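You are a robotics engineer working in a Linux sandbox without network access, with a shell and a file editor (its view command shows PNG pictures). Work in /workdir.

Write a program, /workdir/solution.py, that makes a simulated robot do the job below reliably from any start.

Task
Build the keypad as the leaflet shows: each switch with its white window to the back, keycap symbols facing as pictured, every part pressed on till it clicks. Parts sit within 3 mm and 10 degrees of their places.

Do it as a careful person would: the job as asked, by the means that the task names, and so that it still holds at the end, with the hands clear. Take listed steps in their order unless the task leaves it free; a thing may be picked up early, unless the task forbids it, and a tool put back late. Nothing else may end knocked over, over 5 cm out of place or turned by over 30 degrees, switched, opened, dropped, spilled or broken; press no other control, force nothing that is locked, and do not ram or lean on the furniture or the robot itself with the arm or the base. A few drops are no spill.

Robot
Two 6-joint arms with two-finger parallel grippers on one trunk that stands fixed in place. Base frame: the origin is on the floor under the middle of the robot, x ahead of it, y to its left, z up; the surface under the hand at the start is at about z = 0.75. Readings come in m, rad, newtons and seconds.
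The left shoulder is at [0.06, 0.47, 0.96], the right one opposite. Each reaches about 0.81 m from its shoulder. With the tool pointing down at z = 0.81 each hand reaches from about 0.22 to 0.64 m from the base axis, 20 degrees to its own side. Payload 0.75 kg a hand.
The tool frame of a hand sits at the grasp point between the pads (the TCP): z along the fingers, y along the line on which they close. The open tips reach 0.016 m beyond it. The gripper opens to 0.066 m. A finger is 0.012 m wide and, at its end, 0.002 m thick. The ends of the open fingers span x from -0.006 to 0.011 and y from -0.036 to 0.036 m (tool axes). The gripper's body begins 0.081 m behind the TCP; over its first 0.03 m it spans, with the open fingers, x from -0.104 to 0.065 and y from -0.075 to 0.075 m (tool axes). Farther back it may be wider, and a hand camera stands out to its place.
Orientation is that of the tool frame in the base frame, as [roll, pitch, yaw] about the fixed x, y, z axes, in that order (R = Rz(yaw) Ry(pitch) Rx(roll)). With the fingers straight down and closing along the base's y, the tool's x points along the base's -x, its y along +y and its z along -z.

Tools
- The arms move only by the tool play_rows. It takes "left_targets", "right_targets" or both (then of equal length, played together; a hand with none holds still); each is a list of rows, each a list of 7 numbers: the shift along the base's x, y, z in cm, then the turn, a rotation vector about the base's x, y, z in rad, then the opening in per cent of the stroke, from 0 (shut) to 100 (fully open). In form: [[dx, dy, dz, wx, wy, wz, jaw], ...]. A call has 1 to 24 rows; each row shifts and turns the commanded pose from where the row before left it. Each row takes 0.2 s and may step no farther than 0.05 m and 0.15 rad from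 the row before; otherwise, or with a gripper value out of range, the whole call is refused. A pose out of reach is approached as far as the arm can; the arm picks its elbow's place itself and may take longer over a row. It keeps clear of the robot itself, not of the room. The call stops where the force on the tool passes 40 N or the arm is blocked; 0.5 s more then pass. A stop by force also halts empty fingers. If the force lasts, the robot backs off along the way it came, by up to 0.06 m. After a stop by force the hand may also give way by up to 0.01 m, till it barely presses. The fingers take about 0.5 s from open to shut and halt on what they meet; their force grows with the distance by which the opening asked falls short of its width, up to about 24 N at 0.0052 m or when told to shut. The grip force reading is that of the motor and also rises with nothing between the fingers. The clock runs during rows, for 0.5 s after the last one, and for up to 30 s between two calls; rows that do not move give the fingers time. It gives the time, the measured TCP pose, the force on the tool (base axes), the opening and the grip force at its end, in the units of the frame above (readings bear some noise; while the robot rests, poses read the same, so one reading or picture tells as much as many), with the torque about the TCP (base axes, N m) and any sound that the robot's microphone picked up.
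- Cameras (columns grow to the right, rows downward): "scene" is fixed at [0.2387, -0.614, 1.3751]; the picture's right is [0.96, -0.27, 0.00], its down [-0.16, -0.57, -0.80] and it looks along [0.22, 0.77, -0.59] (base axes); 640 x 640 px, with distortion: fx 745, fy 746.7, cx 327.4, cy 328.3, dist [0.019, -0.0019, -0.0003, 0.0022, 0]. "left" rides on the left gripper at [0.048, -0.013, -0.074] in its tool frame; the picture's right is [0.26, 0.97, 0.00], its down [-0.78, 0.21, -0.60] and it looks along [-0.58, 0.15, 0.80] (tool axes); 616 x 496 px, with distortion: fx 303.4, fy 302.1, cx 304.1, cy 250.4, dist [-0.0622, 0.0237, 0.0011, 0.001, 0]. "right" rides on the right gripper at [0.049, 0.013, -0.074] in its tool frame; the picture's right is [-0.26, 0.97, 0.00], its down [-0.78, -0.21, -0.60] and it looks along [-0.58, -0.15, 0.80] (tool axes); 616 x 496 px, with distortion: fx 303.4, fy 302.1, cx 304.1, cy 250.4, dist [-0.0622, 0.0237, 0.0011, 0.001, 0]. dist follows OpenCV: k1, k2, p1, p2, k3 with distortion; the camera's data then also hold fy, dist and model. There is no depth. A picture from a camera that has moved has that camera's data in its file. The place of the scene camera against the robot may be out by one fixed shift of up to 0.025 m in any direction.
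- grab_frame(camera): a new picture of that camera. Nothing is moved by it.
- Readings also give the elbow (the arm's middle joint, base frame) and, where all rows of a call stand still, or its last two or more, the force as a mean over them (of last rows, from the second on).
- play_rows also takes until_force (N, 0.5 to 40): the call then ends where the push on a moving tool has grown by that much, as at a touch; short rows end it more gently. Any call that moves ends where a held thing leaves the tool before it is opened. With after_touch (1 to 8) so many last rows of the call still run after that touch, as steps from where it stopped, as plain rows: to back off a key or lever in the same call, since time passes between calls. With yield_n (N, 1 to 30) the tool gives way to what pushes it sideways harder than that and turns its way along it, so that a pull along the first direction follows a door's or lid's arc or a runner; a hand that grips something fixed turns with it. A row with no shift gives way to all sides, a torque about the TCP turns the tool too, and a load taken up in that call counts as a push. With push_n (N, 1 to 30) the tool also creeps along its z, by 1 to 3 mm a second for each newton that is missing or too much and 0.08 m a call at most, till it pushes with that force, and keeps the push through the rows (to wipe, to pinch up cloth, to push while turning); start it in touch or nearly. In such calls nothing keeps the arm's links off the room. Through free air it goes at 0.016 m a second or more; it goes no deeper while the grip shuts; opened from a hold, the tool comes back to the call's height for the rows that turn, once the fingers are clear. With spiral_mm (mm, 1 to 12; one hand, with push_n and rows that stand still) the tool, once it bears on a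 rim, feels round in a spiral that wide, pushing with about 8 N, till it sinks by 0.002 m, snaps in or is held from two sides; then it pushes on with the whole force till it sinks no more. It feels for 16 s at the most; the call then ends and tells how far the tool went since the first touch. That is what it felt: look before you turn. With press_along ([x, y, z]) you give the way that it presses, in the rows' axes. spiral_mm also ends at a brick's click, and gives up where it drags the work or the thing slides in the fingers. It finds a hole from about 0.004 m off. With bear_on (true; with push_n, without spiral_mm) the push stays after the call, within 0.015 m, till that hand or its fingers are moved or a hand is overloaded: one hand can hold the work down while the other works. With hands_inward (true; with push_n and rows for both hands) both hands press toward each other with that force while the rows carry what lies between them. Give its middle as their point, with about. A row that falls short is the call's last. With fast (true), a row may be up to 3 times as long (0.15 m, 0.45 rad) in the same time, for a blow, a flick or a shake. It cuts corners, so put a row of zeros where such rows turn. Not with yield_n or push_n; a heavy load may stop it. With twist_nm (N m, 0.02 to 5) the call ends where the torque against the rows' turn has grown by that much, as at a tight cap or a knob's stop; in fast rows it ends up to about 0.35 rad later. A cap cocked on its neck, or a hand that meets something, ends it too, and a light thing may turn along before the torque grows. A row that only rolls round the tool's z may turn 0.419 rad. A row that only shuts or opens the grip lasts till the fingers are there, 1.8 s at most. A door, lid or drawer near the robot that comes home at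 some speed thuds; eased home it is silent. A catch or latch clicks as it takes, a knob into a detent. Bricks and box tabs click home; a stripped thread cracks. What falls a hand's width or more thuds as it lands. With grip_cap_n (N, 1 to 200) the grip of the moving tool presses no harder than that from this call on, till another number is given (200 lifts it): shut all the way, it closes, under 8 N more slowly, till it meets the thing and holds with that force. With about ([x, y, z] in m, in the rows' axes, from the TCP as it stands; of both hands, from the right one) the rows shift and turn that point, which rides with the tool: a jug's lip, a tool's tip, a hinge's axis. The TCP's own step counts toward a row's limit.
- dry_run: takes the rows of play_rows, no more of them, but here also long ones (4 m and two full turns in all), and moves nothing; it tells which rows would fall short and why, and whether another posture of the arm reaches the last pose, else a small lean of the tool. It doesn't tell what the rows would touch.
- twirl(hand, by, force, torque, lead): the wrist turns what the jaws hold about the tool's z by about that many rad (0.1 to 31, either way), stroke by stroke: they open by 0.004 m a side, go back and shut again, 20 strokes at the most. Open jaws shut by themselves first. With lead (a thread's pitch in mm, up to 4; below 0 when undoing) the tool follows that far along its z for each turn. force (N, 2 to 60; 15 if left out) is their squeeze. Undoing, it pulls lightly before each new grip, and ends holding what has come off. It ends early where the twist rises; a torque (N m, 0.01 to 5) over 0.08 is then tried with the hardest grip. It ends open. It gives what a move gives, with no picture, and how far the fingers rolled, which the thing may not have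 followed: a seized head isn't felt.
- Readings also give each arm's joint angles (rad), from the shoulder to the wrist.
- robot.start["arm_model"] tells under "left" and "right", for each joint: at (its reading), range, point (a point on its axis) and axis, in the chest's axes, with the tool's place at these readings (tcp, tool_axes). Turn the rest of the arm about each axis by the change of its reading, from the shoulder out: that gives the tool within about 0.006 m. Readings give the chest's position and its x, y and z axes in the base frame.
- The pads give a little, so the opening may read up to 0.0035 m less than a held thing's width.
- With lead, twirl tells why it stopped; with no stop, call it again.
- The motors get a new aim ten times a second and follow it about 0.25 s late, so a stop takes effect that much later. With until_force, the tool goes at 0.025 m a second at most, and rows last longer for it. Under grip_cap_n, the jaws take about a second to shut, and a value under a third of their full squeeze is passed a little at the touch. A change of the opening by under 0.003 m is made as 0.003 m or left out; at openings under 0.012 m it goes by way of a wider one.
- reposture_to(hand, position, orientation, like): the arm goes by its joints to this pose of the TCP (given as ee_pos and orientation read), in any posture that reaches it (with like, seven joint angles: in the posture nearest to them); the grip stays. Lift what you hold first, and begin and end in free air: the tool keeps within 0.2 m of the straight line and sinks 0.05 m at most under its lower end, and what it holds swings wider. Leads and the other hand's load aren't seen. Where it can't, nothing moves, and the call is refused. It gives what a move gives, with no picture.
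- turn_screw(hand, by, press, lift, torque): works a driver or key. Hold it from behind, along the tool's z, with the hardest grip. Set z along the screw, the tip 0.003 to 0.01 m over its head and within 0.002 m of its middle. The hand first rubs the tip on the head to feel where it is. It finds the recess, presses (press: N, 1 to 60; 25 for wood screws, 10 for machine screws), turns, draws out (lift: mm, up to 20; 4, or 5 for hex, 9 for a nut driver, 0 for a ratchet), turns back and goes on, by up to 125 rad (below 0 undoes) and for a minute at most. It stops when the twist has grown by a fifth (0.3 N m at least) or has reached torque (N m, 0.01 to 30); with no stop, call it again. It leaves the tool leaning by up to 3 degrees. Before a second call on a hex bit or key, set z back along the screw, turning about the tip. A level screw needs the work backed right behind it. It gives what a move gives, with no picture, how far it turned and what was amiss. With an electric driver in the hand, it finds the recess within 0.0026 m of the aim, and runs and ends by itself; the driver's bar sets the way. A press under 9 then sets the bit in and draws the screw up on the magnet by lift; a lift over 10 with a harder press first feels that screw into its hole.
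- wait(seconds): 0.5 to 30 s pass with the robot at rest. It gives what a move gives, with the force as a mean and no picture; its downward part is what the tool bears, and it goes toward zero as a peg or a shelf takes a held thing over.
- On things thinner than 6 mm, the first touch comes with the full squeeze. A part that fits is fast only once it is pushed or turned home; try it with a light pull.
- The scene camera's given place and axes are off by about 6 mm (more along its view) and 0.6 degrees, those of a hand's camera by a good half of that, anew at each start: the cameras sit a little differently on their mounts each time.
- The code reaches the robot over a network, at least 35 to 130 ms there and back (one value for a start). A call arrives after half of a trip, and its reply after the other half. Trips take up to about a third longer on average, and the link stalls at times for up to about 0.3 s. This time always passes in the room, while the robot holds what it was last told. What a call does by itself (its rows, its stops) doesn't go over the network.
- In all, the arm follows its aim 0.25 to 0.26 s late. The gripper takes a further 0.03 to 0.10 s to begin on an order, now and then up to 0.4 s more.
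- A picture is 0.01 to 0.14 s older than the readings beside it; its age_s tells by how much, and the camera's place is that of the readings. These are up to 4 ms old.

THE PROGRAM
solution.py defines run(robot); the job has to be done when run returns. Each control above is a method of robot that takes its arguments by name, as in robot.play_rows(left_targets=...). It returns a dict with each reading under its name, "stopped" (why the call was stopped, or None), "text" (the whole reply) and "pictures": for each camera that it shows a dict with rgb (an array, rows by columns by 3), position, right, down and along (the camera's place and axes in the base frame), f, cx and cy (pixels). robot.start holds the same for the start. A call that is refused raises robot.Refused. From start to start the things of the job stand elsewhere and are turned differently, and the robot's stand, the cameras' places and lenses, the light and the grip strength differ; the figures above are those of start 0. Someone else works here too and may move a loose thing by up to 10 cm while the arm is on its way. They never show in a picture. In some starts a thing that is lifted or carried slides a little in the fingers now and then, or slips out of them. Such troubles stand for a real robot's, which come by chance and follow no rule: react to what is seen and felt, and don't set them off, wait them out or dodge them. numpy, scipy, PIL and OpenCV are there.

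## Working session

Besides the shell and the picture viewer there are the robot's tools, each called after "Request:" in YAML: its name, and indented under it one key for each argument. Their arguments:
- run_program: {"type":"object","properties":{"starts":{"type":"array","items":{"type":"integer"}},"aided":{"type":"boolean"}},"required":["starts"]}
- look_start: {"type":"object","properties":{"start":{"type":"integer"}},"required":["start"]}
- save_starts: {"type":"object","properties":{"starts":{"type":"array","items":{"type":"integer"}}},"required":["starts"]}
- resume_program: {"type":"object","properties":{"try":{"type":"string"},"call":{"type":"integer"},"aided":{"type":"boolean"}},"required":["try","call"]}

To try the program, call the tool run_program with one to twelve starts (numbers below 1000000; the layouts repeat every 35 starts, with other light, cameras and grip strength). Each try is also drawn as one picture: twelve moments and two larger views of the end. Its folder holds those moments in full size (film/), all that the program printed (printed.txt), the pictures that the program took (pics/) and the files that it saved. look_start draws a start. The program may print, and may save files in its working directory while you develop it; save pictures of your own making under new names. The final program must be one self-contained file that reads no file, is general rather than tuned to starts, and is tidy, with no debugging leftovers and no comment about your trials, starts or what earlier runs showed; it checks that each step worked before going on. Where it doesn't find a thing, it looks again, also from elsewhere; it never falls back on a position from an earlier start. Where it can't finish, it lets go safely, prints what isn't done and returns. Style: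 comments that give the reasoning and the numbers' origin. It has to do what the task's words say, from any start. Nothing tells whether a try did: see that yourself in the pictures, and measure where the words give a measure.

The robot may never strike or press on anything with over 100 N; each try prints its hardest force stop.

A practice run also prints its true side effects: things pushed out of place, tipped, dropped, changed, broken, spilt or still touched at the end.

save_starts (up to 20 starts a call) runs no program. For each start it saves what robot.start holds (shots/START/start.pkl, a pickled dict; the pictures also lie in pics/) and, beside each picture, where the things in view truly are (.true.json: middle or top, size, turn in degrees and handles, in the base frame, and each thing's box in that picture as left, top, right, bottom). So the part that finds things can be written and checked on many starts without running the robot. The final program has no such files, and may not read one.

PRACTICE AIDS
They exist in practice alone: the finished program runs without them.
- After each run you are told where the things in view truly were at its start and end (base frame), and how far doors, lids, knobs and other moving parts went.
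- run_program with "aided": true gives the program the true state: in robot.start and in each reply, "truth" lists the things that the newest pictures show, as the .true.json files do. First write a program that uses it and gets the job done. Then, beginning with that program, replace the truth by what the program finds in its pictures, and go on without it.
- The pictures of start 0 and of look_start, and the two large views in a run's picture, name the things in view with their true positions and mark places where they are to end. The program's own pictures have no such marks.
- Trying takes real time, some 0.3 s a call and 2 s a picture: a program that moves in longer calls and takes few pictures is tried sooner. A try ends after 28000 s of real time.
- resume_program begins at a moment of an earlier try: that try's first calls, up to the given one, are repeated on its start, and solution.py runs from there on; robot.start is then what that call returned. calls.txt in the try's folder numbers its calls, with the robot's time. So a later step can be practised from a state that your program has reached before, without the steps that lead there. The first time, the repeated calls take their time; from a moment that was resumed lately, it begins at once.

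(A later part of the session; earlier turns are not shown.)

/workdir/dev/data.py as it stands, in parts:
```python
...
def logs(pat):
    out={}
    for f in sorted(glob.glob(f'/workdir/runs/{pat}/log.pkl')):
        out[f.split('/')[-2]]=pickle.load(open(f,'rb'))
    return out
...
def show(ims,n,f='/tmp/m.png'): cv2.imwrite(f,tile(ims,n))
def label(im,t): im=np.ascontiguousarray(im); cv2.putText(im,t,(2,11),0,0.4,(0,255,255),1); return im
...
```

```bash
cd /workdir && cat src/e_hand.py src/f_parts.py src/g_robot.py
```

```text
from d_vision import *  #DEV
# ------------------------------------------------------- the camera's mount

# The hand's frame has the tool's axes, with its origin between the very ends of
# the fingers. A finger is a wedge; these are its corners at the end and 31 mm
# behind it (mm from the gripping face), fitted to pictures of both hands.
FINGER_END = np.array([[5, 1.7, 0], [-5, 1.7, 0], [-5, 0, 0], [5, 0, 0]], float)
FINGER_BACK = np.array([[11.1, 15.4, -31], [-16, 15.4, -31], [-16, 3, -31], [11.1, 3, -31]])
TIPS_IN_TOOL = Pose([0.0025, 0, 0.016])


def finger_section(side, width, back):
    """The corners of the finger on that side (+1, -1), back mm behind its end."""
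    corners = FINGER_END + (FINGER_BACK - FINGER_END) * back / 31 + [0, width / 2 / MM, 0]
    return (corners * [1, side, 1])[::side]


def finger_shapes(width):
    return [(Shape().block(finger_section(side, width, 31), finger_section(side, width, 0),
                           DARK, plain=True)
             .block(finger_section(side, width, 37), finger_section(side, width, 31),
                    VAGUE, plain=True), Pose()) for side in (1, -1)]


def finger_covers(view, hand, width):
    """The outlines of both fingers in the picture, run on to beyond its edge."""
    covers = []
    for side in (1, -1):
        corners = np.vstack([finger_section(side, width, back) for back in (0, 20, 40, 55)])
        pixels = view.project(hand(corners * MM))
        lowest = pixels[pixels[:, 1].argmax()]
        pixels = np.vstack([pixels, lowest + [side * 40, 300], lowest + [side * 900, 300]])
        covers.append(cv2.convexHull(pixels.astype(np.float32))[:, 0])
    return covers


def find_fingers(view, hand, width):
    """Where the hand is against its camera, which sits up to a centimetre off on
    its mount: the shift with the most dark inside and light outside, then edges."""
    shapes = finger_shapes(width)
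    line = Outline(view, [(shape, hand) for shape, _ in shapes], [])
    steps = np.arange(-13, 14) * MM
    shifts = np.array(list(itertools.product(steps, steps[4:-4], steps))) @ hand.R.T
    pixels = view.project(line.points[::3] + shifts[:, None])
    outside, inside = (np.log(view.sample(pixels + k * line.normals[::3]).mean(2).clip(0) + 10)
                       for k in (2.5, -2.5))
    contrast = np.clip(outside - inside, -0.3, 0.3).mean(1)
    fits = []
    for _ in range(5):
        best = shifts[contrast.argmax()]
        contrast[np.linalg.norm(shifts - best, axis=1) < 3.5 * MM] = -1
        fits.append(fit(view, shapes, hand.moved(best), [5 * MM] * 3 + [0.3 * DEG] * 3,
                        hand, (3, 1.5, 1), []))
    return max(fits, key=lambda result: result[1])
from e_hand import *  #DEV
# ------------------------------------------------------------------- parts

CASE = case_shape()


class Part:
    def __init__(self, name, kind, shape, seat, hue=None, pale=None):
        self.name, self.kind, self.shape = name, kind, shape
        self.seat = Pose(np.array(seat) * MM)
        self.hue, self.pale = hue, pale
        self.half_height = shape.points[:, 2].max()


def part_list():
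    """The parts in the leaflet's order, with their seats in the case's frame. hue
    (degrees) and pale (the weakest tint that is still this colour) are in the
    terms of View.tints; wood and racks have a hue of 55 and reach a tint of 0.24."""
    switch = switch_shape()
    back = cap_shape([arrow(-4.8, 0, 3.5), arrow(0.2, 4.95, 3.5)], DARK)
    play = cap_shape([arrow(4.7, -3.5, 4.7)], WHITE)
    record = cap_shape([disc(6.7, 4.6, y=1.65, sides=16), ring(8.6, 2, 4.6, y=-3.9)], WHITE)
    return [Part("blue switch", "switch", switch, (KEY_X[0], 0, 0.8), 253, 0.07),
            Part("orange switch", "switch", switch, (KEY_X[1], 0, 0.8), 50, 0.27),
            Part("purple switch", "switch", switch, (KEY_X[2], 0, 0.8), 305, 0.09),
            Part("yellow cap", "cap", back, (KEY_X[0], 0, 12), 76, 0.22),
            Part("green cap", "cap", play, (KEY_X[1], 0, 12), 152, 0.12),
            Part("red cap", "cap", record, (KEY_X[2], 0, 12), 29, 0.22),
            Part("knob", "knob", knob_shape(), (SHAFT_X, 0, 10))]


def tints(image):
    """Hue (degrees), strength of tint and brightness of each pixel. The offsets
    calm the grain in dark places and take out the room's warm light."""
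    r, g, b = np.moveaxis(np.maximum(image, 0), -1, 0)
    total = r + g + b + 24
    x, y = (r - g) / total - 0.01, (r + g - 2 * b) / total / np.sqrt(3) - 0.03
    return np.degrees(np.arctan2(y, x)), np.hypot(x, y), total / 3 - 8


def colouring(part, image):
    """0 to 1 for each pixel: how much it has the part's colour."""
    hue, tint, _ = tints(image)
    off = np.abs((hue - part.hue + 180) % 360 - 180)
    # Red, orange and yellow lie only some 23 degrees apart.
    limit = 12 if part.hue < 100 else 26
    return (np.clip(0.5 + (tint - part.pale) / 0.08, 0, 1)
            * np.clip(0.5 + (limit - off) / (0.6 * limit), 0, 1))


class Patch:
    """The pixels round a part, each with its vote for and against every look."""

    def __init__(self, view, part, place):
        self.view, self.part = view, part
        self.scale = view.focal[0] / ((place - view.pose.p) @ view.pose.R[:, 2])
        half = int(min(19 * MM * self.scale, 120))
        self.origin = view.project(place).astype(int) - half
        self.size = np.array([2 * half + 1] * 2)
        pixels = self.origin + np.stack(np.meshgrid(*[np.arange(2 * half + 1)] * 2), -1)
        image = view.sample(pixels)
        free = view.inside(pixels, 0).astype(np.uint8)
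        for cover in view.covers:
            paint(free, cover - self.origin, 0)
        _, tint, bright = tints(image)
        self.body = colouring(part, image) * free
        self.area = self.body.sum()
        lit = np.percentile(bright[self.body > 0.5], 75) if self.area > 20 and self.body.max() > .5 else 99
        self.centre = (self.body[..., None] * pixels).sum((0, 1)) / max(self.area, 1e-6)
        white = np.clip((bright / lit - 0.9) / 0.4, 0, 1) * np.clip((0.2 - tint) / 0.08, 0, 1)
        dark = np.clip((0.75 - bright / lit) / 0.3, 0, 1) * (1 - self.body)
        self.votes = np.zeros((len(TRUST),) + free.shape, np.float32)
        self.votes[BODY] = self.votes[TINTED] = (2 * self.body - 1) * free
        self.votes[WHITE] = (white - 1 + (1 - self.body) * (0.5 + 0.5 * white)) * free
        self.votes[DARK] = (0.9 * dark - 0.4 - 0.6 * self.body) * free

    def looks(self, pose):
        labels, looks, _ = draw(self.view, [(self.part.shape, pose)], self.origin, self.size)
        return looks[labels]

    def agreement(self, looks):
        """About 1 where the drawn looks account for all of the colour seen."""
        return float(np.take_along_axis(self.votes, looks[None], 0).sum() / max(self.area, 20))

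    def centred(self, R, z):
        """The part with these axes and its middle at that height, laid over the colour."""
        pose = Pose(self.view.on_level(self.centre, z), R)
        looks = self.looks(pose)
        moments = cv2.moments(((looks == BODY) | (looks == TINTED)).astype(np.uint8))
        drawn = np.array([moments["m10"], moments["m01"]]) / max(moments["m00"], 1)
        shift = np.round(self.centre - self.origin - drawn).astype(int)
        pose.p = self.view.on_level(self.view.project(pose.p) + shift, z)
        return self.agreement(np.roll(looks, shift[::-1], (0, 1))), pose


def attitudes(tilts):
    """Axes for every way a part may lie with one of these tilts, 15 to 22 degrees apart."""
    for tilt in np.array(tilts) * DEG:
        count = max(1, int(round(16 * np.sin(tilt))))
        for way in np.arange(count) * 2 * np.pi / count:
            lean = rot(tilt * np.array([np.cos(way), np.sin(way), 0]))
            for spin in np.arange(0, 360, 15) * DEG:
                yield lean @ rot_z(spin)


def best_fit(patch, axes, heights, count, looseness):
    ranked = sorted((patch.centred(R, z) for R in axes for z in heights), key=lambda c: -c[0])
    results, tried = [], []
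    for _, start in ranked:
        if len(tried) == count:
            break
        if any(norm(start.minus(other)[3:]) < 25 * DEG for other in tried):
            continue
        tried.append(start)
        pose, edges = fit(patch.view, [(patch.part.shape, Pose())], start,
                          [8 * MM] * 3 + [looseness, looseness, 20 * DEG],
                          reaches=(3, 2, 1.5, 1, 0.8))
        results.append((patch.agreement(patch.looks(pose)), edges, pose))
    return sorted(results, key=lambda r: -r[0] - r[1])
from f_parts import *  #DEV
from b_arm import *  #DEV
# ---------------------------------------------------- an arm with its camera


class Hand(Arm):
    """An arm that is told where its fingertips should truly be.

    The hand leans up to 7 degrees from its reading. That lean stays nearly the
    same when seen from the shoulder, so it is learnt once and turned with the arm."""

    def __init__(self, robot, side):
        super().__init__(robot, side)
        self.lean, self.rise = np.zeros(3), 0.0
        self.camera_in_tool = self.read.inv() @ View(robot.start["pictures"][side]).pose
        self.camera = TIPS_IN_TOOL.inv() @ self.camera_in_tool
        self.held, self.held_at = None, None

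    def heading(self, place):
        return rot_z(np.arctan2(*(place - self.shoulder)[1::-1]))

    def truly(self, read):
        return read.moved(self.rise * UP, self.heading(read.p) @ self.lean) @ TIPS_IN_TOOL

    def as_read(self, pose):
        tool = pose @ TIPS_IN_TOOL.inv()
        return tool.moved(-self.rise * UP, -self.heading(tool.p) @ self.lean)

    @property
    def pose(self):
        return self.truly(self.read)

    def room(self, pose):
        return self.slack(self.joints(self.as_read(pose)))

    def go(self, *poses, **how):
        self.move(*[self.as_read(pose) for pose in poses], **how)

    def nudge(self, pose, **how):
        """A move of a few millimetres. The waist and elbow stick and then jump, so
        they are left at rest; the wrist aims the tips, at 0.3 degrees of lean a mm."""
        joints, rows = [1, 3, 4, 5], [0, 1, 2, 5]
        here = self.truly(self.forward(self.q))
        J = np.array([self.truly(self.forward(self.q + 1e-4 * np.eye(6)[j])).minus(here)
                      for j in joints]).T / 1e-4
        q = self.q.copy()
        q[joints] += np.linalg.solve(J[rows], pose.minus(here)[rows])
        self.move(self.forward(q), **how)

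    def reach(self, pose, within=0.6 * MM, height=1.0 * MM):
        """Repeat short moves till the fingertips are near their place."""
        for _ in range(6):
            miss = pose.minus(self.pose)
            if norm(miss[:2]) > 5 * MM or norm(miss[3:5]) > 2.5 * DEG:
                self.go(pose, stride=0.006)
            elif norm(miss[:2]) > within or abs(miss[2]) > height:
                self.nudge(pose, stride=0.004)
            else:
                break

    def place_view(self, view):
        view.hand = self.truly(view.read)
        view.pose = view.hand @ self.camera
        view.covers = finger_covers(view, view.hand, view.width)
        return view

    def look(self, frames=1):
        """A picture; the mean of several frames has less grain."""
        replies = [self.robot.grab_frame(camera=self.side) for _ in range(frames)]
        reply = replies[-1]  #DEV
        pictures = [reply["pictures"][self.side] for reply in replies]
        view = View(dict(pictures[-1], rgb=np.mean([p["rgb"] for p in pictures], 0, np.float32)))
        view.read, view.width = view.pose @ self.camera_in_tool.inv(), self.width
        view.truth = reply.get("truth")  #DEV
        view.picture = dict(pictures[-1], rgb=view.rgb.astype(np.float16))  #DEV
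        return self.place_view(view)

    def find_own_fingers(self, views):
        """In the mean of pictures from several places only the fingers stay sharp."""
        blend = copy.copy(views[0])
        blend.image = np.mean([view.image for view in views], 0)
        hand, score = find_fingers(blend, blend.hand, blend.width)
        self.camera = hand.inv() @ blend.pose
        for view in views:
            self.place_view(view)
        return score

    def level(self, view, case, share=1.0):
        """Learn the lean and height error from the case, which lies level on the table."""
        before = view.pose.inv() @ case
        self.lean = self.lean + share * self.heading(view.read.p).T @ swing(case.R[:, 2], UP)
        case = self.place_view(view).pose @ before
        self.rise += share * (TABLE + CASE_HEIGHT - case.p[2])
        return self.place_view(view).pose @ before
```

```bash
cd /workdir && cat dev/mech.py dev/findcase0.py dev/data.py dev/lay.py dev/tile.py dev/cam0.py; cat solution.py; ls runs | tail -50
```

```text
import sys; sys.path.insert(0,'/workdir/src'); sys.path.insert(0,'/workdir/dev')
from g_robot import *
from findcase0 import case_candidates
from data import overlay,label,tile
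import pickle
np.set_printoptions(precision=1,suppress=True,linewidth=170)
def nm(n): return n.replace('key switch','switch').replace('keycap','cap').replace('volume ','').replace('keypad ','')
class Rig:
    def __init__(s,robot,side='left'):
        s.robot=robot; s.h=Hand(robot,side); s.T={}; s.note(robot.start['truth']); s.P={p.name:p for p in part_list()}
        s.group=[(CASE,Pose())]; s.ims=[]; s.log=[]; s.f=open('out.txt','w'); s.tf=open('trace.txt','w'); s.verbose()
    def verbose(s): h=s.h; h.trace=lambda rows,r: s.tr('   #',len(rows),np.sum(rows,0)[:3]*10,'->',h.pose.p*1000,'F',h.force,'w',round(h.width*1000,1),'aim-q',(h.aim-h.q)*1000,(r['stopped'] or '')[:60])
    def tr(s,*a): print(*a,file=s.tf,flush=True)
    def say(s,*a): print(*a,file=s.f,flush=True); s.tr(*a)
    def note(s,t): s.T.update({nm(x['name']):x for x in t})
    def true(s,n): t=s.T[n]; return Pose(t['centre'],rot_z(t['yaw']*DEG))
    def look(s,tag='',n=1):
        v=s.h.look(n); s.note(v.truth); s.log.append(dict(v.picture,tag=tag,truth=v.truth,width=v.width,cam=s.h.side,campose=v.pose,hand=v.hand)); return v
    def rel(s,n):
        c=s.true('case'); t=s.T[n]; return f"truth {(c.inv()(np.array(t['centre']))*1000-[0,0,5]-s.P[n].seat.p*1000*[1,1,0])} yaw {wrap((t['yaw']-s.T['case']['yaw'])*DEG)/DEG:.0f} T{t['tilt']}"
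    def over(s,p,R,d):
        h=s.h; ray=R@[-.4,.1*h.sign,.92]; return Pose(p-ray*d-R@h.camera.p,R)
    def start(s):
        o=Hand(s.robot,'right' if s.h.sign>0 else 'left'); o.go(Pose([.3,.5*o.sign,1.0],pointing(0))); h=s.h; V=[View(s.robot.start['pictures'][h.side])]; V[0].read=h.read; V[0].width=h.width; h.place_view(V[0])
        for y,d in ((.3,.3),(-.6,.2)): h.go(s.over(s.true('case').p,pointing(y*h.sign),d)); V.append(s.look('case'))
        v=V[-1]; s.say('fingers',h.find_own_fingers(V),'bright',v.rgb.mean())
        s.refind(v); s.case=h.level(v,s.case); s.say('lean',h.lean/DEG,h.rise*1000)
    def refind(s,v):
        c=s.true('case').p*[1,1,0]+[0,0,.772]
        s.case,sc=max([fit(v,s.group,p,[.02]*3+[5*DEG]*3,reaches=(6,4,3,2,1.2,.8)) for _,p in case_candidates(v,c,.12,3)],key=lambda r:r[1]); s.say('case',round(sc,2))
    def see(s,v,part,guess):
        if part.kind=='knob':
            g=[(part.shape,Pose())]; return fit(v,g,slide(v,g,guess,.015),[.004]*3+[1*DEG]*3)
        P=Patch(v,part,guess.p); P=Patch(v,part,v.on_level(P.centre,guess.p[2]))
        r=best_fit(P,list(attitudes([0])),[guess.p[2]],3,1.5*DEG)[0]; return r[2],r[0]+r[1]
    def pick(s,name,dz,flip=None,force=None):
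        h=s.h; part=s.P[name]
        # the hand's yaw at the case
        if flip is None: flip=max((0,np.pi),key=lambda f:-abs(h.joints(Pose(s.case.p,pointing(s.case.yaw+f)))[5]))
        s.flip=flip; G=Pose([0,0,dz*MM],pointing(flip)); pose=s.true(name)
        if part.kind=='knob': pose.R=rot_z(-.6*h.sign-flip)
        h.go(Pose(np.r_[h.pose.p[:2],max(h.pose.p[2],.81)],h.pose.R),(pose@G).moved([0,0,.05]),jaw=.036)
        for up in (.03,.012):
            v=s.look(name)
            if norm(s.true(name).p-pose.p)>.02:
                pose=Pose(s.true(name).p,s.true(name).R if part.kind!='knob' else pose.R); h.go((pose@G).moved([0,0,.05])); v=s.look(name)
            p,sc=s.see(v,part,pose); pose=Pose(p.p,rot_z(p.yaw)); s.say(name,'seen',round(sc,2),(p.p-s.true(name).p)*1000,round(p.tilt/DEG,1))
            if up>.02: h.go((pose@G).moved([0,0,.012]),stride=.01)
        floor=s.true(name).p[2]-part.half_height
        h.go(Pose(np.r_[pose.p[:2],floor+.007],(pose@G).R),stride=.006)
        try: h.go(Pose(np.r_[pose.p[:2],floor-.010],(pose@G).R),stride=.0015,free=False,until_force=6)
        except Blocked: pass
        z=h.pose.p[2]+part.half_height
        s.say(' touch',round((h.pose.p[2]-floor)*1000,1),'vision dz',round((pose.p[2]-z)*1000,1),h.force,(h.pose.minus(pose@G)*1000))
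        pose.p=v.on_level(v.project(pose.p),z)
        h.go((pose@G).moved([0,0,.002]),stride=.004); h.reach(pose@G,height=.0005); s.say(' at',(h.pose.p-(pose@G).p)*1000)
        h.held,h.held_at=part,h.pose.inv()@pose; h.held_at=Pose(h.held_at.p*[1,0,1],G.R.T)
        h.jaw=0; h.play([h.aim]*2,grip_cap_n=force or 200); h.grip(0); s.say(' width',h.width*1000); v=s.look('grip'); s.inhand(v)
        h.go(h.pose.moved([0,0,.045])); s.say(' width',h.width*1000)
    def inhand(s,v):
        h=s.h; g=[(h.held.shape,Pose())]; near=[v.covers[1 if h.sign>0 else 0]]
        p,sc=fit(v,g,v.hand@h.held_at,[.002,.0004,.001,5*DEG,4*DEG,1.5*DEG],covers=near,axes=v.hand.R,reaches=(4,3,2,1.2,.8)); h.held_at=v.hand.inv()@p
        s.say(' in hand',round(sc,2),h.held_at.p*1000,rotvec(h.held_at.R@pointing(s.flip))/DEG)
        s.ims.append(label(overlay(v,[(h.held.shape,p)],3,55,covers=near),h.held.name)); return p
    def both(s,v,quiet=False):
        h=s.h; p=s.inhand(v); v.covers=v.covers+[silhouette(v,h.held.shape,p)]
        if norm((s.true('case').p-s.case.p)[:2])>.03: s.say('case moved'); s.refind(v)
        c=Pose(s.case.p,rot_z(s.case.yaw))
        s.case,sc=fit(v,s.group,slide(v,s.group,c,.008),[.005]*3+[2*DEG]*3,reaches=(4,3,2,1.2,.8))
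        r=s.case.inv()@p; s.say('  case',round(sc,2),'tilt',round(s.case.tilt/DEG,1),'part at',(r.p-h.held.seat.p*[1,1,0])*1000,rotvec(r.R)/DEG,s.rel(h.held.name),'F',h.force)
        return r
    def goal(s,z,off=(0,0)):
        h=s.h; seat=Pose(h.held.seat.p*[1,1,0]+[off[0]*MM,off[1]*MM,z*MM])
        return s.case@seat@h.held_at.inv()
    def hover(s,z,off=(0,0)):
        h=s.h; h.go(s.goal(z+20,off)); h.go(s.goal(z+6,off),stride=.008); s.both(s.look('hover',2))
        for i in range(3):
            g=s.goal(z,off); h.reach(g); r=s.both(s.look('hover',2))
            if norm(s.goal(z,off).minus(h.pose)[:2])<.0005: break
    def press(s,forces):
        h=s.h; base=h.aim.copy(); z0=h.pose.p
        for f in forces:
            h.play([base+h.load(f)]*2); s.say('  press',f,(h.pose.p-z0)*1000,'F',h.force,'w',h.width*1000,[l for l in h.reply['text'].splitlines() if 'ound' in l or 'lick' in l or 'heard' in l])
            if h.sounds: s.say(list(h.reply)); break
        h.sounds=[]
        return base
    def done(s):
        s.ims and cv2.imwrite('ims.png',tile(s.ims,6)); pickle.dump(s.log,open('log.pkl','wb'))
    def carry_case(s,xy,yaw):
        h=s.h; flip=max((0,np.pi),key=lambda f:min(h.room(Pose(s.case.p,pointing(s.case.yaw+f))),h.room(Pose([*xy,.78],pointing(yaw+f))))-.01*abs(h.joints(Pose(s.case.p,pointing(s.case.yaw+f)))[5]))
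        G=Pose([0,0,-.013],pointing(flip)); c=Pose(s.case.p,rot_z(s.case.yaw))
        h.go((c@G).moved([0,0,.05]),jaw=.066); h.go((c@G).moved([0,0,.03]),stride=.01); v=s.look('case')
        c,sc=fit(v,s.group,slide(v,s.group,c,.008),[.005]*3+[2*DEG]*3,reaches=(4,3,2,1.2,.8)); c=Pose(c.p,rot_z(c.yaw)); s.say('case',sc,c.p*1000)
        h.go((c@G).moved([0,0,.016]),stride=.01); h.go(c@G,stride=.006); h.grip(0); s.say('case width',h.width*1000)
        goal=Pose([*xy,c.p[2]],rot_z(yaw))
        h.go(h.pose.moved([0,0,.035]),(goal@G).moved([0,0,.035]),stride=.02); s.say('carry',h.pose.p*1000,h.force,h.width*1000)
        h.go((goal@G).moved([0,0,.01]),stride=.01); h.go((goal@G).moved([0,0,-.002]),stride=.004,free=False); h.grip(.066); h.go(h.pose.moved([0,0,.06]))
        h.go(s.over(goal.p,pointing(yaw+flip),.17)); v=s.look('case'); s.refind(v); s.say('tilt',s.case.tilt/DEG,s.case.p*1000); s.case=h.level(v,s.case); s.say('lean',h.lean/DEG,h.rise*1000,s.true('case').p,s.T['case']['yaw'])
    def spiral(s,push,mm):
        h=s.h; p0=h.pose.p; t0=h.reply['t']
        try: h.play([h.aim]*2,push_n=push,spiral_mm=mm,press_along=[0,0,-1])
        except Blocked as e: pass
        s.say('  spiral',round(h.reply['t']-t0,1),'s',s.case.R.T@(h.pose.p-p0)*1000,'F',h.force,h.sounds,h.reply['stopped'])
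        s.say('  ',[l for l in h.reply['text'].splitlines() if 'went since' in l or 'spiral' in l or 'gave' in l]); h.aim=h.q+SAG
from e_hand import *
def case_candidates(view,centre,half,count=4):
    cell=1.5*MM
    plan=Plan(view,centre,half,cell)
    im=np.log(plan.image+12)
    gx=cv2.Sobel(im,-1,0,1,ksize=3)/8; gy=cv2.Sobel(im,-1,1,0,ksize=3)/8
    xx,yy,xy=(gx*gx).sum(2),(gy*gy).sum(2),(gx*gy).sum(2)
    e=xx+yy+.05**2
    F=[cv2.GaussianBlur((f/e*plan.seen).astype('f'),(0,0),1.3) for f in (xx-yy,2*xy)]
    pts=[]
    for r,w in [(ring(119,53,0),1)]+[(ring(14,14,0,x=x),2.5) for x in (-38,-19,0)]:
        for a,b in zip(r,np.roll(r,1,0)):
            n=int(norm(a-b)); t=(np.arange(n)+.5)/n
            pts+= [(*(a+k*(b-a))[:2],w*(1 if a[0]==b[0] else -1)) for k in t]
    pts=np.array(pts); out=[]
    for yaw in np.arange(0,360,5)*DEG:
        c=np.round(pts[:,:2]@rot_z(yaw)[:2,:2].T*MM/cell).astype(int)+46
        K=np.zeros((93,93),'f'); np.add.at(K,(c[:,0],c[:,1]),pts[:,2]); K/=np.abs(pts[:,2]).sum()
        out.append(cv2.filter2D(F[0]*np.cos(2*yaw).astype('f')+F[1]*np.sin(2*yaw).astype('f'),-1,K,borderType=cv2.BORDER_CONSTANT))
    out=np.array(out); res=[]
    for _ in range(count):
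        k,i,j=np.unravel_index(out.argmax(),out.shape)
        res.append((out[k,i,j],Pose(plan.place([i,j]),rot_z(k*5*DEG))))
        out[np.arange(k-3,k+4)%72,max(i-6,0):i+7,max(j-6,0):j+7]=-1
    return res
import sys; sys.path.insert(0,'/workdir/src'); sys.path.insert(0,'/workdir/dev')
import pickle,glob,numpy as np,cv2
from tile import tile
np.set_printoptions(precision=1,suppress=True,linewidth=170)
def logs(pat):
    out={}
    for f in sorted(glob.glob(f'/workdir/runs/{pat}/log.pkl')):
        out[f.split('/')[-2]]=pickle.load(open(f,'rb'))
    return out
def tr(d,name): return next((t for t in d['truth'] if t['name']==name),None)
def show(ims,n,f='/tmp/m.png'): cv2.imwrite(f,tile(ims,n))
def label(im,t): im=np.ascontiguousarray(im); cv2.putText(im,t,(2,11),0,0.4,(0,255,255),1); return im
from d_vision import *
def overlay(view,items,zoom=3,half=None,gam=.7,covers=None,pts=None):
    o,s=window(view,items,10)
    if half: o=(o+s//2-half); s=np.array([2*half,2*half])
    M=np.array([[zoom,0,(0.5-o[0])*zoom-.5],[0,zoom,(0.5-o[1])*zoom-.5]],float)
    im=cv2.warpAffine(view.rgb[:,:,::-1].astype('f'),M,tuple(int(v) for v in s*zoom),flags=cv2.INTER_CUBIC)
    im=(255*np.clip(im/max(np.percentile(im,99.7),1),0,1)**gam).astype('uint8')
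    line=Outline(view,items,view.covers if covers is None else covers)
    for u in (view.project(line.points)-o+.5)*zoom-.5:
        cv2.circle(im,(int(u[0]*16),int(u[1]*16)),9 if zoom<4 else 14,(255,255,0),-1,cv2.LINE_AA,4)
    return im
import json,pickle
def truth(s):
    d={}
    for c in ['scene','left','right']:
        for t in json.load(open(f'/workdir/shots/{s}/pics/000_{c}.true.json'))['things']:
            d.setdefault(t['name'],t)
    return d
if __name__=='__main__':
  for s in range(35):
    d=truth(s)
    out=[]
    for n,t in d.items():
        if any(k in n for k in ['key','switch','volume']):
            sh=n.replace('key switch','SW').replace('keycap','cap').replace('keypad ','').replace('volume ','')
            out.append(f"{sh}({t['centre'][0]*1000:.0f},{t['centre'][1]*1000:.0f},{t['centre'][2]*1000:.0f};{t['yaw']:.0f}"+(f" T{t['tilt']}" if t['tilt'] else '')+")")
    print(s,' '.join(sorted(out,key=lambda x:(0 if x.startswith('case') else 1 if 'SW' in x else 3 if 'rack' in x else 2))))
import sys,cv2,numpy as np
def tile(ims,n):
    h=max(i.shape[0] for i in ims); w=max(i.shape[1] for i in ims)
    ims=[cv2.copyMakeBorder(i,0,h-i.shape[0],0,w-i.shape[1],0) for i in ims]
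    while len(ims)%n: ims.append(ims[0]*0)
    return np.vstack([np.hstack(ims[i:i+n]) for i in range(0,len(ims),n)])
if __name__=='__main__':
    n=int(sys.argv[1]); sc=float(sys.argv[2]); ims=[]
    for f in sys.argv[3:]:
        im=cv2.imread(f); im=cv2.resize(im,None,fx=sc,fy=sc,interpolation=cv2.INTER_AREA if sc<1 else cv2.INTER_CUBIC)
        cv2.putText(im,f.split('/')[-1][:-4],(3,14),0,0.5,(0,255,255),1); ims.append(im)
    cv2.imwrite('/tmp/m.png',tile(ims,n))
import numpy as np,cv2
def proj(d,P):
    R=np.array([d['right'],d['down'],d['along']]);X=(np.atleast_2d(P)-d['position'])@R.T
    K=np.array([[d['f'],0,d['cx']],[0,d['fy'],d['cy']],[0,0,1]])
    return cv2.projectPoints(X,np.zeros(3),np.zeros(3),K,np.array(d['dist'],float))[0][:,0]
def crop(rgb,u,w,sc,gam=1.):
    im=cv2.getRectSubPix(rgb[:,:,::-1].astype('f'),(w,w),(float(round(u[0]))-.5*(w%2==0),float(round(u[1]))-.5*(w%2==0)))
    im=cv2.resize(im,None,fx=sc,fy=sc,interpolation=cv2.INTER_CUBIC)
    return (255*np.clip(im/np.percentile(im,99.7),0,1)**gam).astype('uint8')
import sys,os; sys.path.insert(0,'/workdir/dev')
from mech import *
def run(robot):
    r=Rig(robot); h=r.h; k=(int(os.getcwd().split('start')[-1])-268)//35; far,top=k%2,k//2
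    R=open('res.txt','w')
    def res(*a): print(*a,file=R,flush=True); r.say(*a)
    try:
        r.start(); r.carry_case((.25,.025),90*DEG if far else -90*DEG)
        dz=1.0 if top else -2
        for name,dz,hov,off in [('blue switch',dz,9,(0,0)),('orange switch',dz,9,(1.5,0)),('purple switch',dz,9,(0,1.5)),('yellow cap',-3,18,(0,0)),('green cap',-3,18,(-1.5,0)),('red cap',-3,18,(0,-2)),('knob',-2,23,(0,0))]:
            r.pick(name,dz); w=h.width; r.hover(hov+3,off)
            res(name,'w',round(w*1000,1),round(h.width*1000,1),h.held_at.p*1000)
            for i in range(3):
                h.sounds=[]
                h.reach(r.goal(hov,off)); x=r.both(r.look('hover',1)); a=r.rel(name); t=h.reply['t']
                r.spiral(10,5)
                x=r.both(r.look('down',1)); res('  ',a,'->',r.rel(name),round(h.reply['t']-t),'s',h.sounds,'seen z',round(x.p[2]*1000,1)); off=(0,0)
                if h.sounds or x.p[2]<h.held.seat.p[2]+.0035: break
                h.nudge(h.pose.moved([0,0,.008]),stride=.004)
            part=r.P[name]
            h.grip(h.width+.007); h.nudge(h.pose.moved([0,0,.025]),stride=.008); v=r.look('released'); res('   released',r.rel(name))
            if not h.sounds:
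                top=r.case@Pose(part.seat.p*[1,1,0]+[0,0,.001+part.seat.p[2]+part.half_height],pointing(r.flip))
                h.grip(0); h.reach(top.moved([0,0,.003])); h.nudge(top.moved([0,0,-.003]),stride=.003,free=False)
                try: r.press([4,8,12,16,20])
                except Blocked as e: r.say(e)
                s=h.reply['text'].count('snap')
                h.play([h.q+SAG]); h.go(h.pose.moved([0,0,.03]),jaw=.04); v=r.look('after'); res('   pressed',r.rel(name))
            r.group.append((part.shape,part.seat))
    except Blocked as e: res(e)
    finally: r.done()
003_start21
004_start10
005_start10
005_start16
005_start25
005_start45
006_start16
007_start19
008_start10
008_start25
009_start10
010_start10
011_start11
011_start18
011_start21
011_start22
011_start25
011_start27
011_start32
011_start34
011_start35
011_start36
011_start8
011_start9
012_start23
013_start58
013_start93
014_start93
015_start93
016_start93
017_start10
017_start128
017_start163
018_start163
019_start198
020_start198
021_start163
021_start233
022_start268
022_start303
022_start338
022_start373
```

View /workdir/start0/pics/000_scene.png

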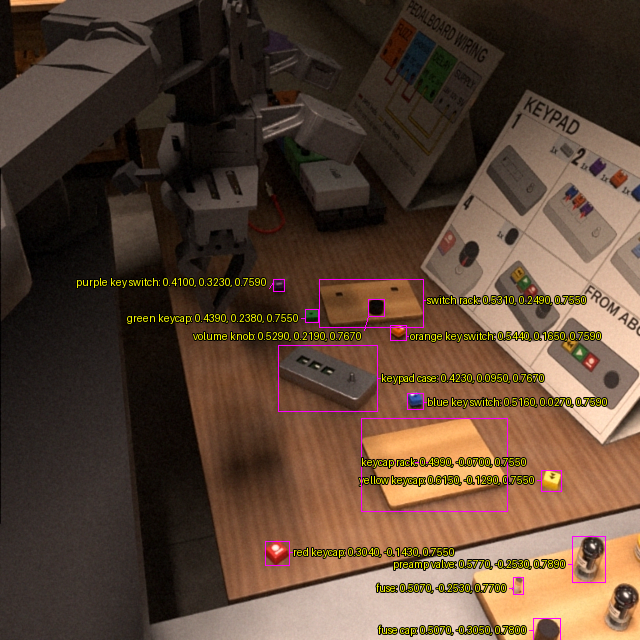

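View /tmp/m.png

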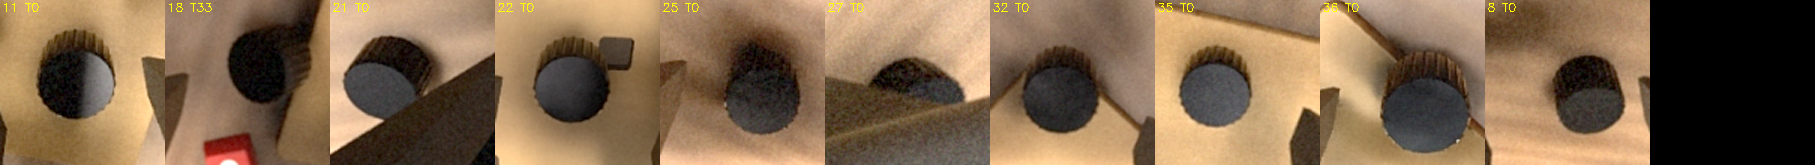

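```bash
cd /workdir && python dev/lay.py | sed -e 's/ switch/sw/g' -e 's/blue SW/bS/; s/orange SW/oS/; s/purple SW/pS/; s/yellow cap/yC/; s/green cap/gC/; s/red cap/rC/; s/cap rack/CR/; s/swrack/SR/; s/switch rack/SR/' -e 's/,75[59];/;/g; s/,767;/;/' 
```

```text
0 case(423,95;-49) bS(516,27;-1) oS(544,165;-64) pS(410,323;172) yC(615,-129;49) gC(439,238;171 T180) rC(304,-143;27) knob(529,219,767;104)sw rack(531,249;-96) CR(499,-70;-90)
1 case(427,90;-56) bS(315,241;41) oS(311,6;63) pS(318,354;168) yC(549,-26;-25) gC(508,235,760;-83 T41) rC(467,-149;-68) knob(360,244,767;172)sw rack(429,241;-105) CR(449,-70;-90)
2 case(386,39;-29) bS(442,139;-34) oS(563,86;-84) pS(309,120;135) yC(531,-108;-158) gC(461,192,764;49) rC(426,-102,764;68) knob(488,66,758;27) CR(404,-106;-67)sw rack(467,243;-58)
3 case(430,60;125) bS(274,317;-54) oS(296,163;126) pS(509,263;-46) yC(469,-146;144) gC(512,111;172) rC(305,43;108) knob(408,156,758;39)sw rack(399,250;-90) CR(399,-70;-90)
4 case(476,43;-66) bS(557,-49;-50) oS(386,129;112) pS(429,310;142) yC(400,27;-107) gC(598,-20;106) rC(371,-101;-82) knob(557,96,758;47) CR(499,-120;-90)sw rack(499,200;-90)
5 case(491,-114;-17) bS(400,135;17) oS(618,-82;81) pS(360,-139;100) yC(338,-102;36) gC(290,-10;-145) rC(510,-38;-178) knob(350,-229,758;-2)sw rack(499,50;-90) CR(499,-270;-90)
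6 case(432,68;71) bS(562,142;41) oS(348,42;-42) pS(546,319;-31) yC(581,-113;-151) gC(306,-21;167) rC(564,-42;-100) knob(538,43,758;-92) CR(449,-120;-90)sw rack(449,200;-90)
7 case(444,88;-19) bS(279,114;-115) oS(237,126;78) pS(494,231;-40) yC(430,-105,764;-121) gC(347,119;22) rC(477,-19,764;112) knob(288,53,758;-121) CR(434,-56;-82)
8 case(482,19;-56) bS(460,-89;22) oS(336,247;-166) pS(470,257,758;-15 T79) yC(508,-159,764;62) gC(372,-92;-93) rC(497,-246;-167) knob(548,-85,758;118) CR(449,-170;-90)sw rack(482,196;-95)
9 case(509,140;-90) bS(589,7;91) oS(578,194;-173) pS(616,58;-38) yC(389,106;157) gC(609,114;125) rC(386,-68,760;48 T53) knob(604,-73,758;93) CR(451,-6;-83)sw rack(499,300;-90)
10 case(459,40;-90) bS(400,116;-114) oS(348,117;-79) pS(452,292;-18) yC(562,143;-61) gC(388,42;15) rC(273,-10;132) knob(549,15,758;11) CR(449,-120;-90)sw rack(449,200;-90)
11 case(379,77;-112) bS(450,281;-142) oS(498,168;-173) pS(281,81;-7) yC(270,-104;26) gC(397,293,764;5) rC(348,-134,762;40 T46) knob(357,-64,767;178) CR(395,-84;-96)
12 case(412,95;126) bS(485,338;-172) oS(392,-14;-151) pS(609,58;-116) yC(327,-74;-91) gC(506,158;162) rC(485,-146;159) knob(588,158,758;-150) CR(499,-70;-90)
13 case(341,94;175) bS(483,-21;-136) oS(556,152;138) pS(446,2;153) yC(361,-180;163) gC(354,-80;3) rC(548,-70;14) knob(280,-71,758;41)sw rack(449,200;-90) CR(449,-120;-90)
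14 case(386,155;128) bS(300,222;-85) oS(504,50;14) pS(477,193;-73) yC(369,61;-60) gC(476,130;-56) rC(490,4,764;-56) knob(321,-6,758;3) CR(487,-43;-94)sw rack(449,300;-90)
15 case(544,140;156) bS(423,143;-171) oS(377,198;4) pS(516,394;-151) yC(384,25;-153) gC(317,-11;-36) rC(293,-81;-74) knob(581,268,767;-88)sw rack(531,280;-93) CR(499,-70;-90)
16 case(459,140;-90) bS(524,63;76) oS(295,28;25) pS(542,363;-170) yC(353,64;-125) gC(293,204;-118) rC(381,206;52) knob(327,134,758;12)sw rack(449,300;-90) CR(449,-20;-90)
17 case(368,-29;-43) bS(277,85;98) oS(351,197;-114) pS(496,265;9) yC(549,-183;-92) gC(561,-37;4) rC(562,-110;175) knob(416,-195,767;128) CR(397,-179;-101)sw rack(449,150;-90)
18 case(464,10;15) bS(562,53;12) oS(303,97;-133) pS(347,178;79) yC(371,-154;-58) gC(621,-170;31) rC(391,86;26) knob(395,131,762;-162 T33) CR(499,-170;-90)sw rack(473,142;-90)
19 case(433,52;14) bS(330,67;49) oS(527,143;-29) pS(382,166;-29) yC(294,24;-90) gC(296,-125;-11) rC(532,-98;-114) knob(518,-43,758;52) CR(399,-70;-90)sw rack(399,250;-90)
20 case(499,-175;-8) bS(495,41;76) oS(367,331;138) pS(406,59;172) yC(487,-59,764;130) gC(363,65;39) rC(435,112;151) knob(201,64,758;49)sw rack(399,250;-90) CR(421,-58;-87)
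21 case(405,78;128) bS(411,195,758;167 T92) oS(505,88;53) pS(469,180;30) yC(441,-74,764;114) gC(596,97;-177) rC(539,-59,764;-170) knob(310,-8,758;-13)sw rack(443,276;-91) CR(499,-59;-90)
22 case(402,34;120) bS(299,-40;148) oS(435,309;83) pS(497,30;-77) yC(376,-162,761;-145 T39) gC(562,81;66) rC(559,-142;8) knob(466,193,767;-146) CR(450,-126;-91)sw rack(436,179;-94)
23 case(439,67;149) bS(293,303;-11) oS(492,164;-137) pS(445,338;-66) yC(403,229,764;-99) gC(263,266;164) rC(317,73;-141) knob(284,163,758;-63)sw rack(399,250;-90) CR(399,-70;-90)
24 case(483,-71;80) bS(540,-204;59) oS(514,33;-38) pS(323,-43;-65) yC(346,5;127) gC(491,-221,764;103) rC(402,120,764;118) knob(380,-76,758;-91)sw rack(448,128;-107) CR(429,-241;-85)
25 case(459,-60;-90) bS(356,-101;9) oS(428,224;-112) pS(523,-24;132) yC(541,-95;78) gC(269,-294;-17) rC(551,-274;83) knob(308,3,758;-175)sw rack(449,100;-90) CR(449,-220;-90)
26 case(468,79;28) bS(327,179;-160) oS(569,341;-103) pS(363,138;143) yC(590,100;-98) gC(598,-86;72) rC(288,-13;96) knob(350,-1,758;95)sw rack(499,250;-90) CR(499,-70;-90)
27 case(507,-224;9) bS(365,-38;13) oS(322,144;85) pS(471,112;-34) yC(639,-122;158) gC(449,49;48) rC(412,102;38) knob(447,-28,758;-44)sw rack(449,200;-90) CR(449,-120;-90)
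28 case(350,-52;144) bS(363,-152;153) oS(312,90;-21) pS(543,-55;59) yC(447,-106;-47) gC(606,-274;-20) rC(547,-157;-57) knob(330,-209,758;-100)sw rack(449,100;-90) CR(449,-220;-90)
29 case(419,61;76) bS(313,44;99) oS(324,133;-20) pS(272,18;144) yC(502,120;115) gC(417,241,764;69) rC(361,173;-45) knob(266,-68,758;-122) CR(399,-70;-90)sw rack(395,267;-83)
30 case(477,79;5) bS(276,97;-140) oS(358,9;-108) pS(404,-50;-101) yC(456,-23;5) gC(371,88;129) rC(318,210;133) knob(402,-137,767;145) CR(425,-149;-95)sw rack(449,200;-90)
31 case(426,-15;176) bS(333,271;-162) oS(302,196;103) pS(522,-34;-44) yC(518,40;110) gC(537,-106;106) rC(411,-159,764;-30) knob(436,74,758;51) CR(386,-134;-97)
32 case(468,122;-13) bS(316,218;146) oS(600,282;163) pS(364,59;178) yC(495,-23;136) gC(616,165;114) rC(313,-79,764;-157) knob(435,211,767;-60) CR(376,-63;-72)sw rack(499,250;-90)
33 case(451,174;-54) bS(572,164;-156) oS(361,117;-102) pS(445,82;131) yC(305,119;-8) gC(626,-73;-61) rC(555,-41;-42) knob(555,104,758;-127) CR(449,-20;-90)sw rack(449,300;-90)
34 case(387,-28;-45) bS(318,75;-139) oS(548,149;161) pS(490,7;103) yC(530,16;-140) gC(282,-2;-61) rC(482,-55;-160) knob(370,-172,762;-50 T32) CR(449,-220;-90)sw rack(449,100;-90)
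```

```bash
cd /workdir && cat > /tmp/v.py <<'E'
import sys; sys.path.insert(0,'/workdir/dev')
from data import *
L=logs('011_*')
ims=[]
for k,l in L.items():
    print(k,[(d['tag'][:6],d['cam'][0]) for d in l][:8])
for k in ['011_start25','011_start35','011_start9']:
    for d in [d for d in L[k] if d['tag']=='survey'][:3]:
        im=d['rgb'][:,:,::-1].astype('uint8'); ims.append(label(im,k+' '+str(np.round(d['position'],2))))
show(ims,3)
E
python /tmp/v.py
```

```text
011_start11 [('scene', 's'), ('survey', 'l'), ('survey', 'l'), ('case', 'l'), ('case', 'l'), ('case', 'l'), ('case', 'l'), ('case', 'l')]
011_start18 [('scene', 's'), ('survey', 'l'), ('survey', 'l'), ('blue k', 'l'), ('orange', 'l'), ('purple', 'l'), ('red ke', 'l'), ('volume', 'l')]
011_start21 [('scene', 's'), ('survey', 'l'), ('survey', 'l'), ('case', 'l'), ('case', 'l'), ('case', 'l'), ('case', 'l'), ('case', 'l')]
011_start22 [('scene', 's'), ('survey', 'l'), ('survey', 'l'), ('case', 'l'), ('case', 'l'), ('case', 'l'), ('case', 'l'), ('case', 'l')]
011_start25 [('scene', 's'), ('survey', 'l'), ('survey', 'l'), ('orange', 'l'), ('volume', 'l'), ('survey', 'r'), ('survey', 'r'), ('case', 'r')]
011_start27 [('scene', 's'), ('survey', 'l'), ('survey', 'l'), ('orange', 'l'), ('purple', 'l'), ('green ', 'l'), ('red ke', 'l'), ('survey', 'r')]
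011_start32 [('scene', 's'), ('survey', 'l'), ('survey', 'l'), ('case', 'l'), ('case', 'l'), ('case', 'l'), ('case', 'l'), ('case', 'l')]
011_start34 [('scene', 's'), ('survey', 'l'), ('survey', 'l'), ('case', 'l'), ('case', 'l'), ('case', 'l'), ('case', 'l'), ('case', 'l')]
011_start35 [('scene', 's'), ('survey', 'l'), ('survey', 'l'), ('case', 'l'), ('case', 'l'), ('case', 'l'), ('case', 'l'), ('case', 'l')]
011_start36 [('scene', 's'), ('survey', 'l'), ('survey', 'l'), ('case', 'l'), ('case', 'l'), ('case', 'l'), ('case', 'l'), ('case', 'l')]
011_start8 [('scene', 's'), ('survey', 'l'), ('survey', 'l'), ('orange', 'l'), ('purple', 'l'), ('survey', 'r'), ('survey', 'r'), ('blue k', 'r')]
011_start9 [('scene', 's'), ('survey', 'l'), ('survey', 'l'), ('case', 'l'), ('case', 'l'), ('case', 'l'), ('case', 'l'), ('case', 'l')]
```

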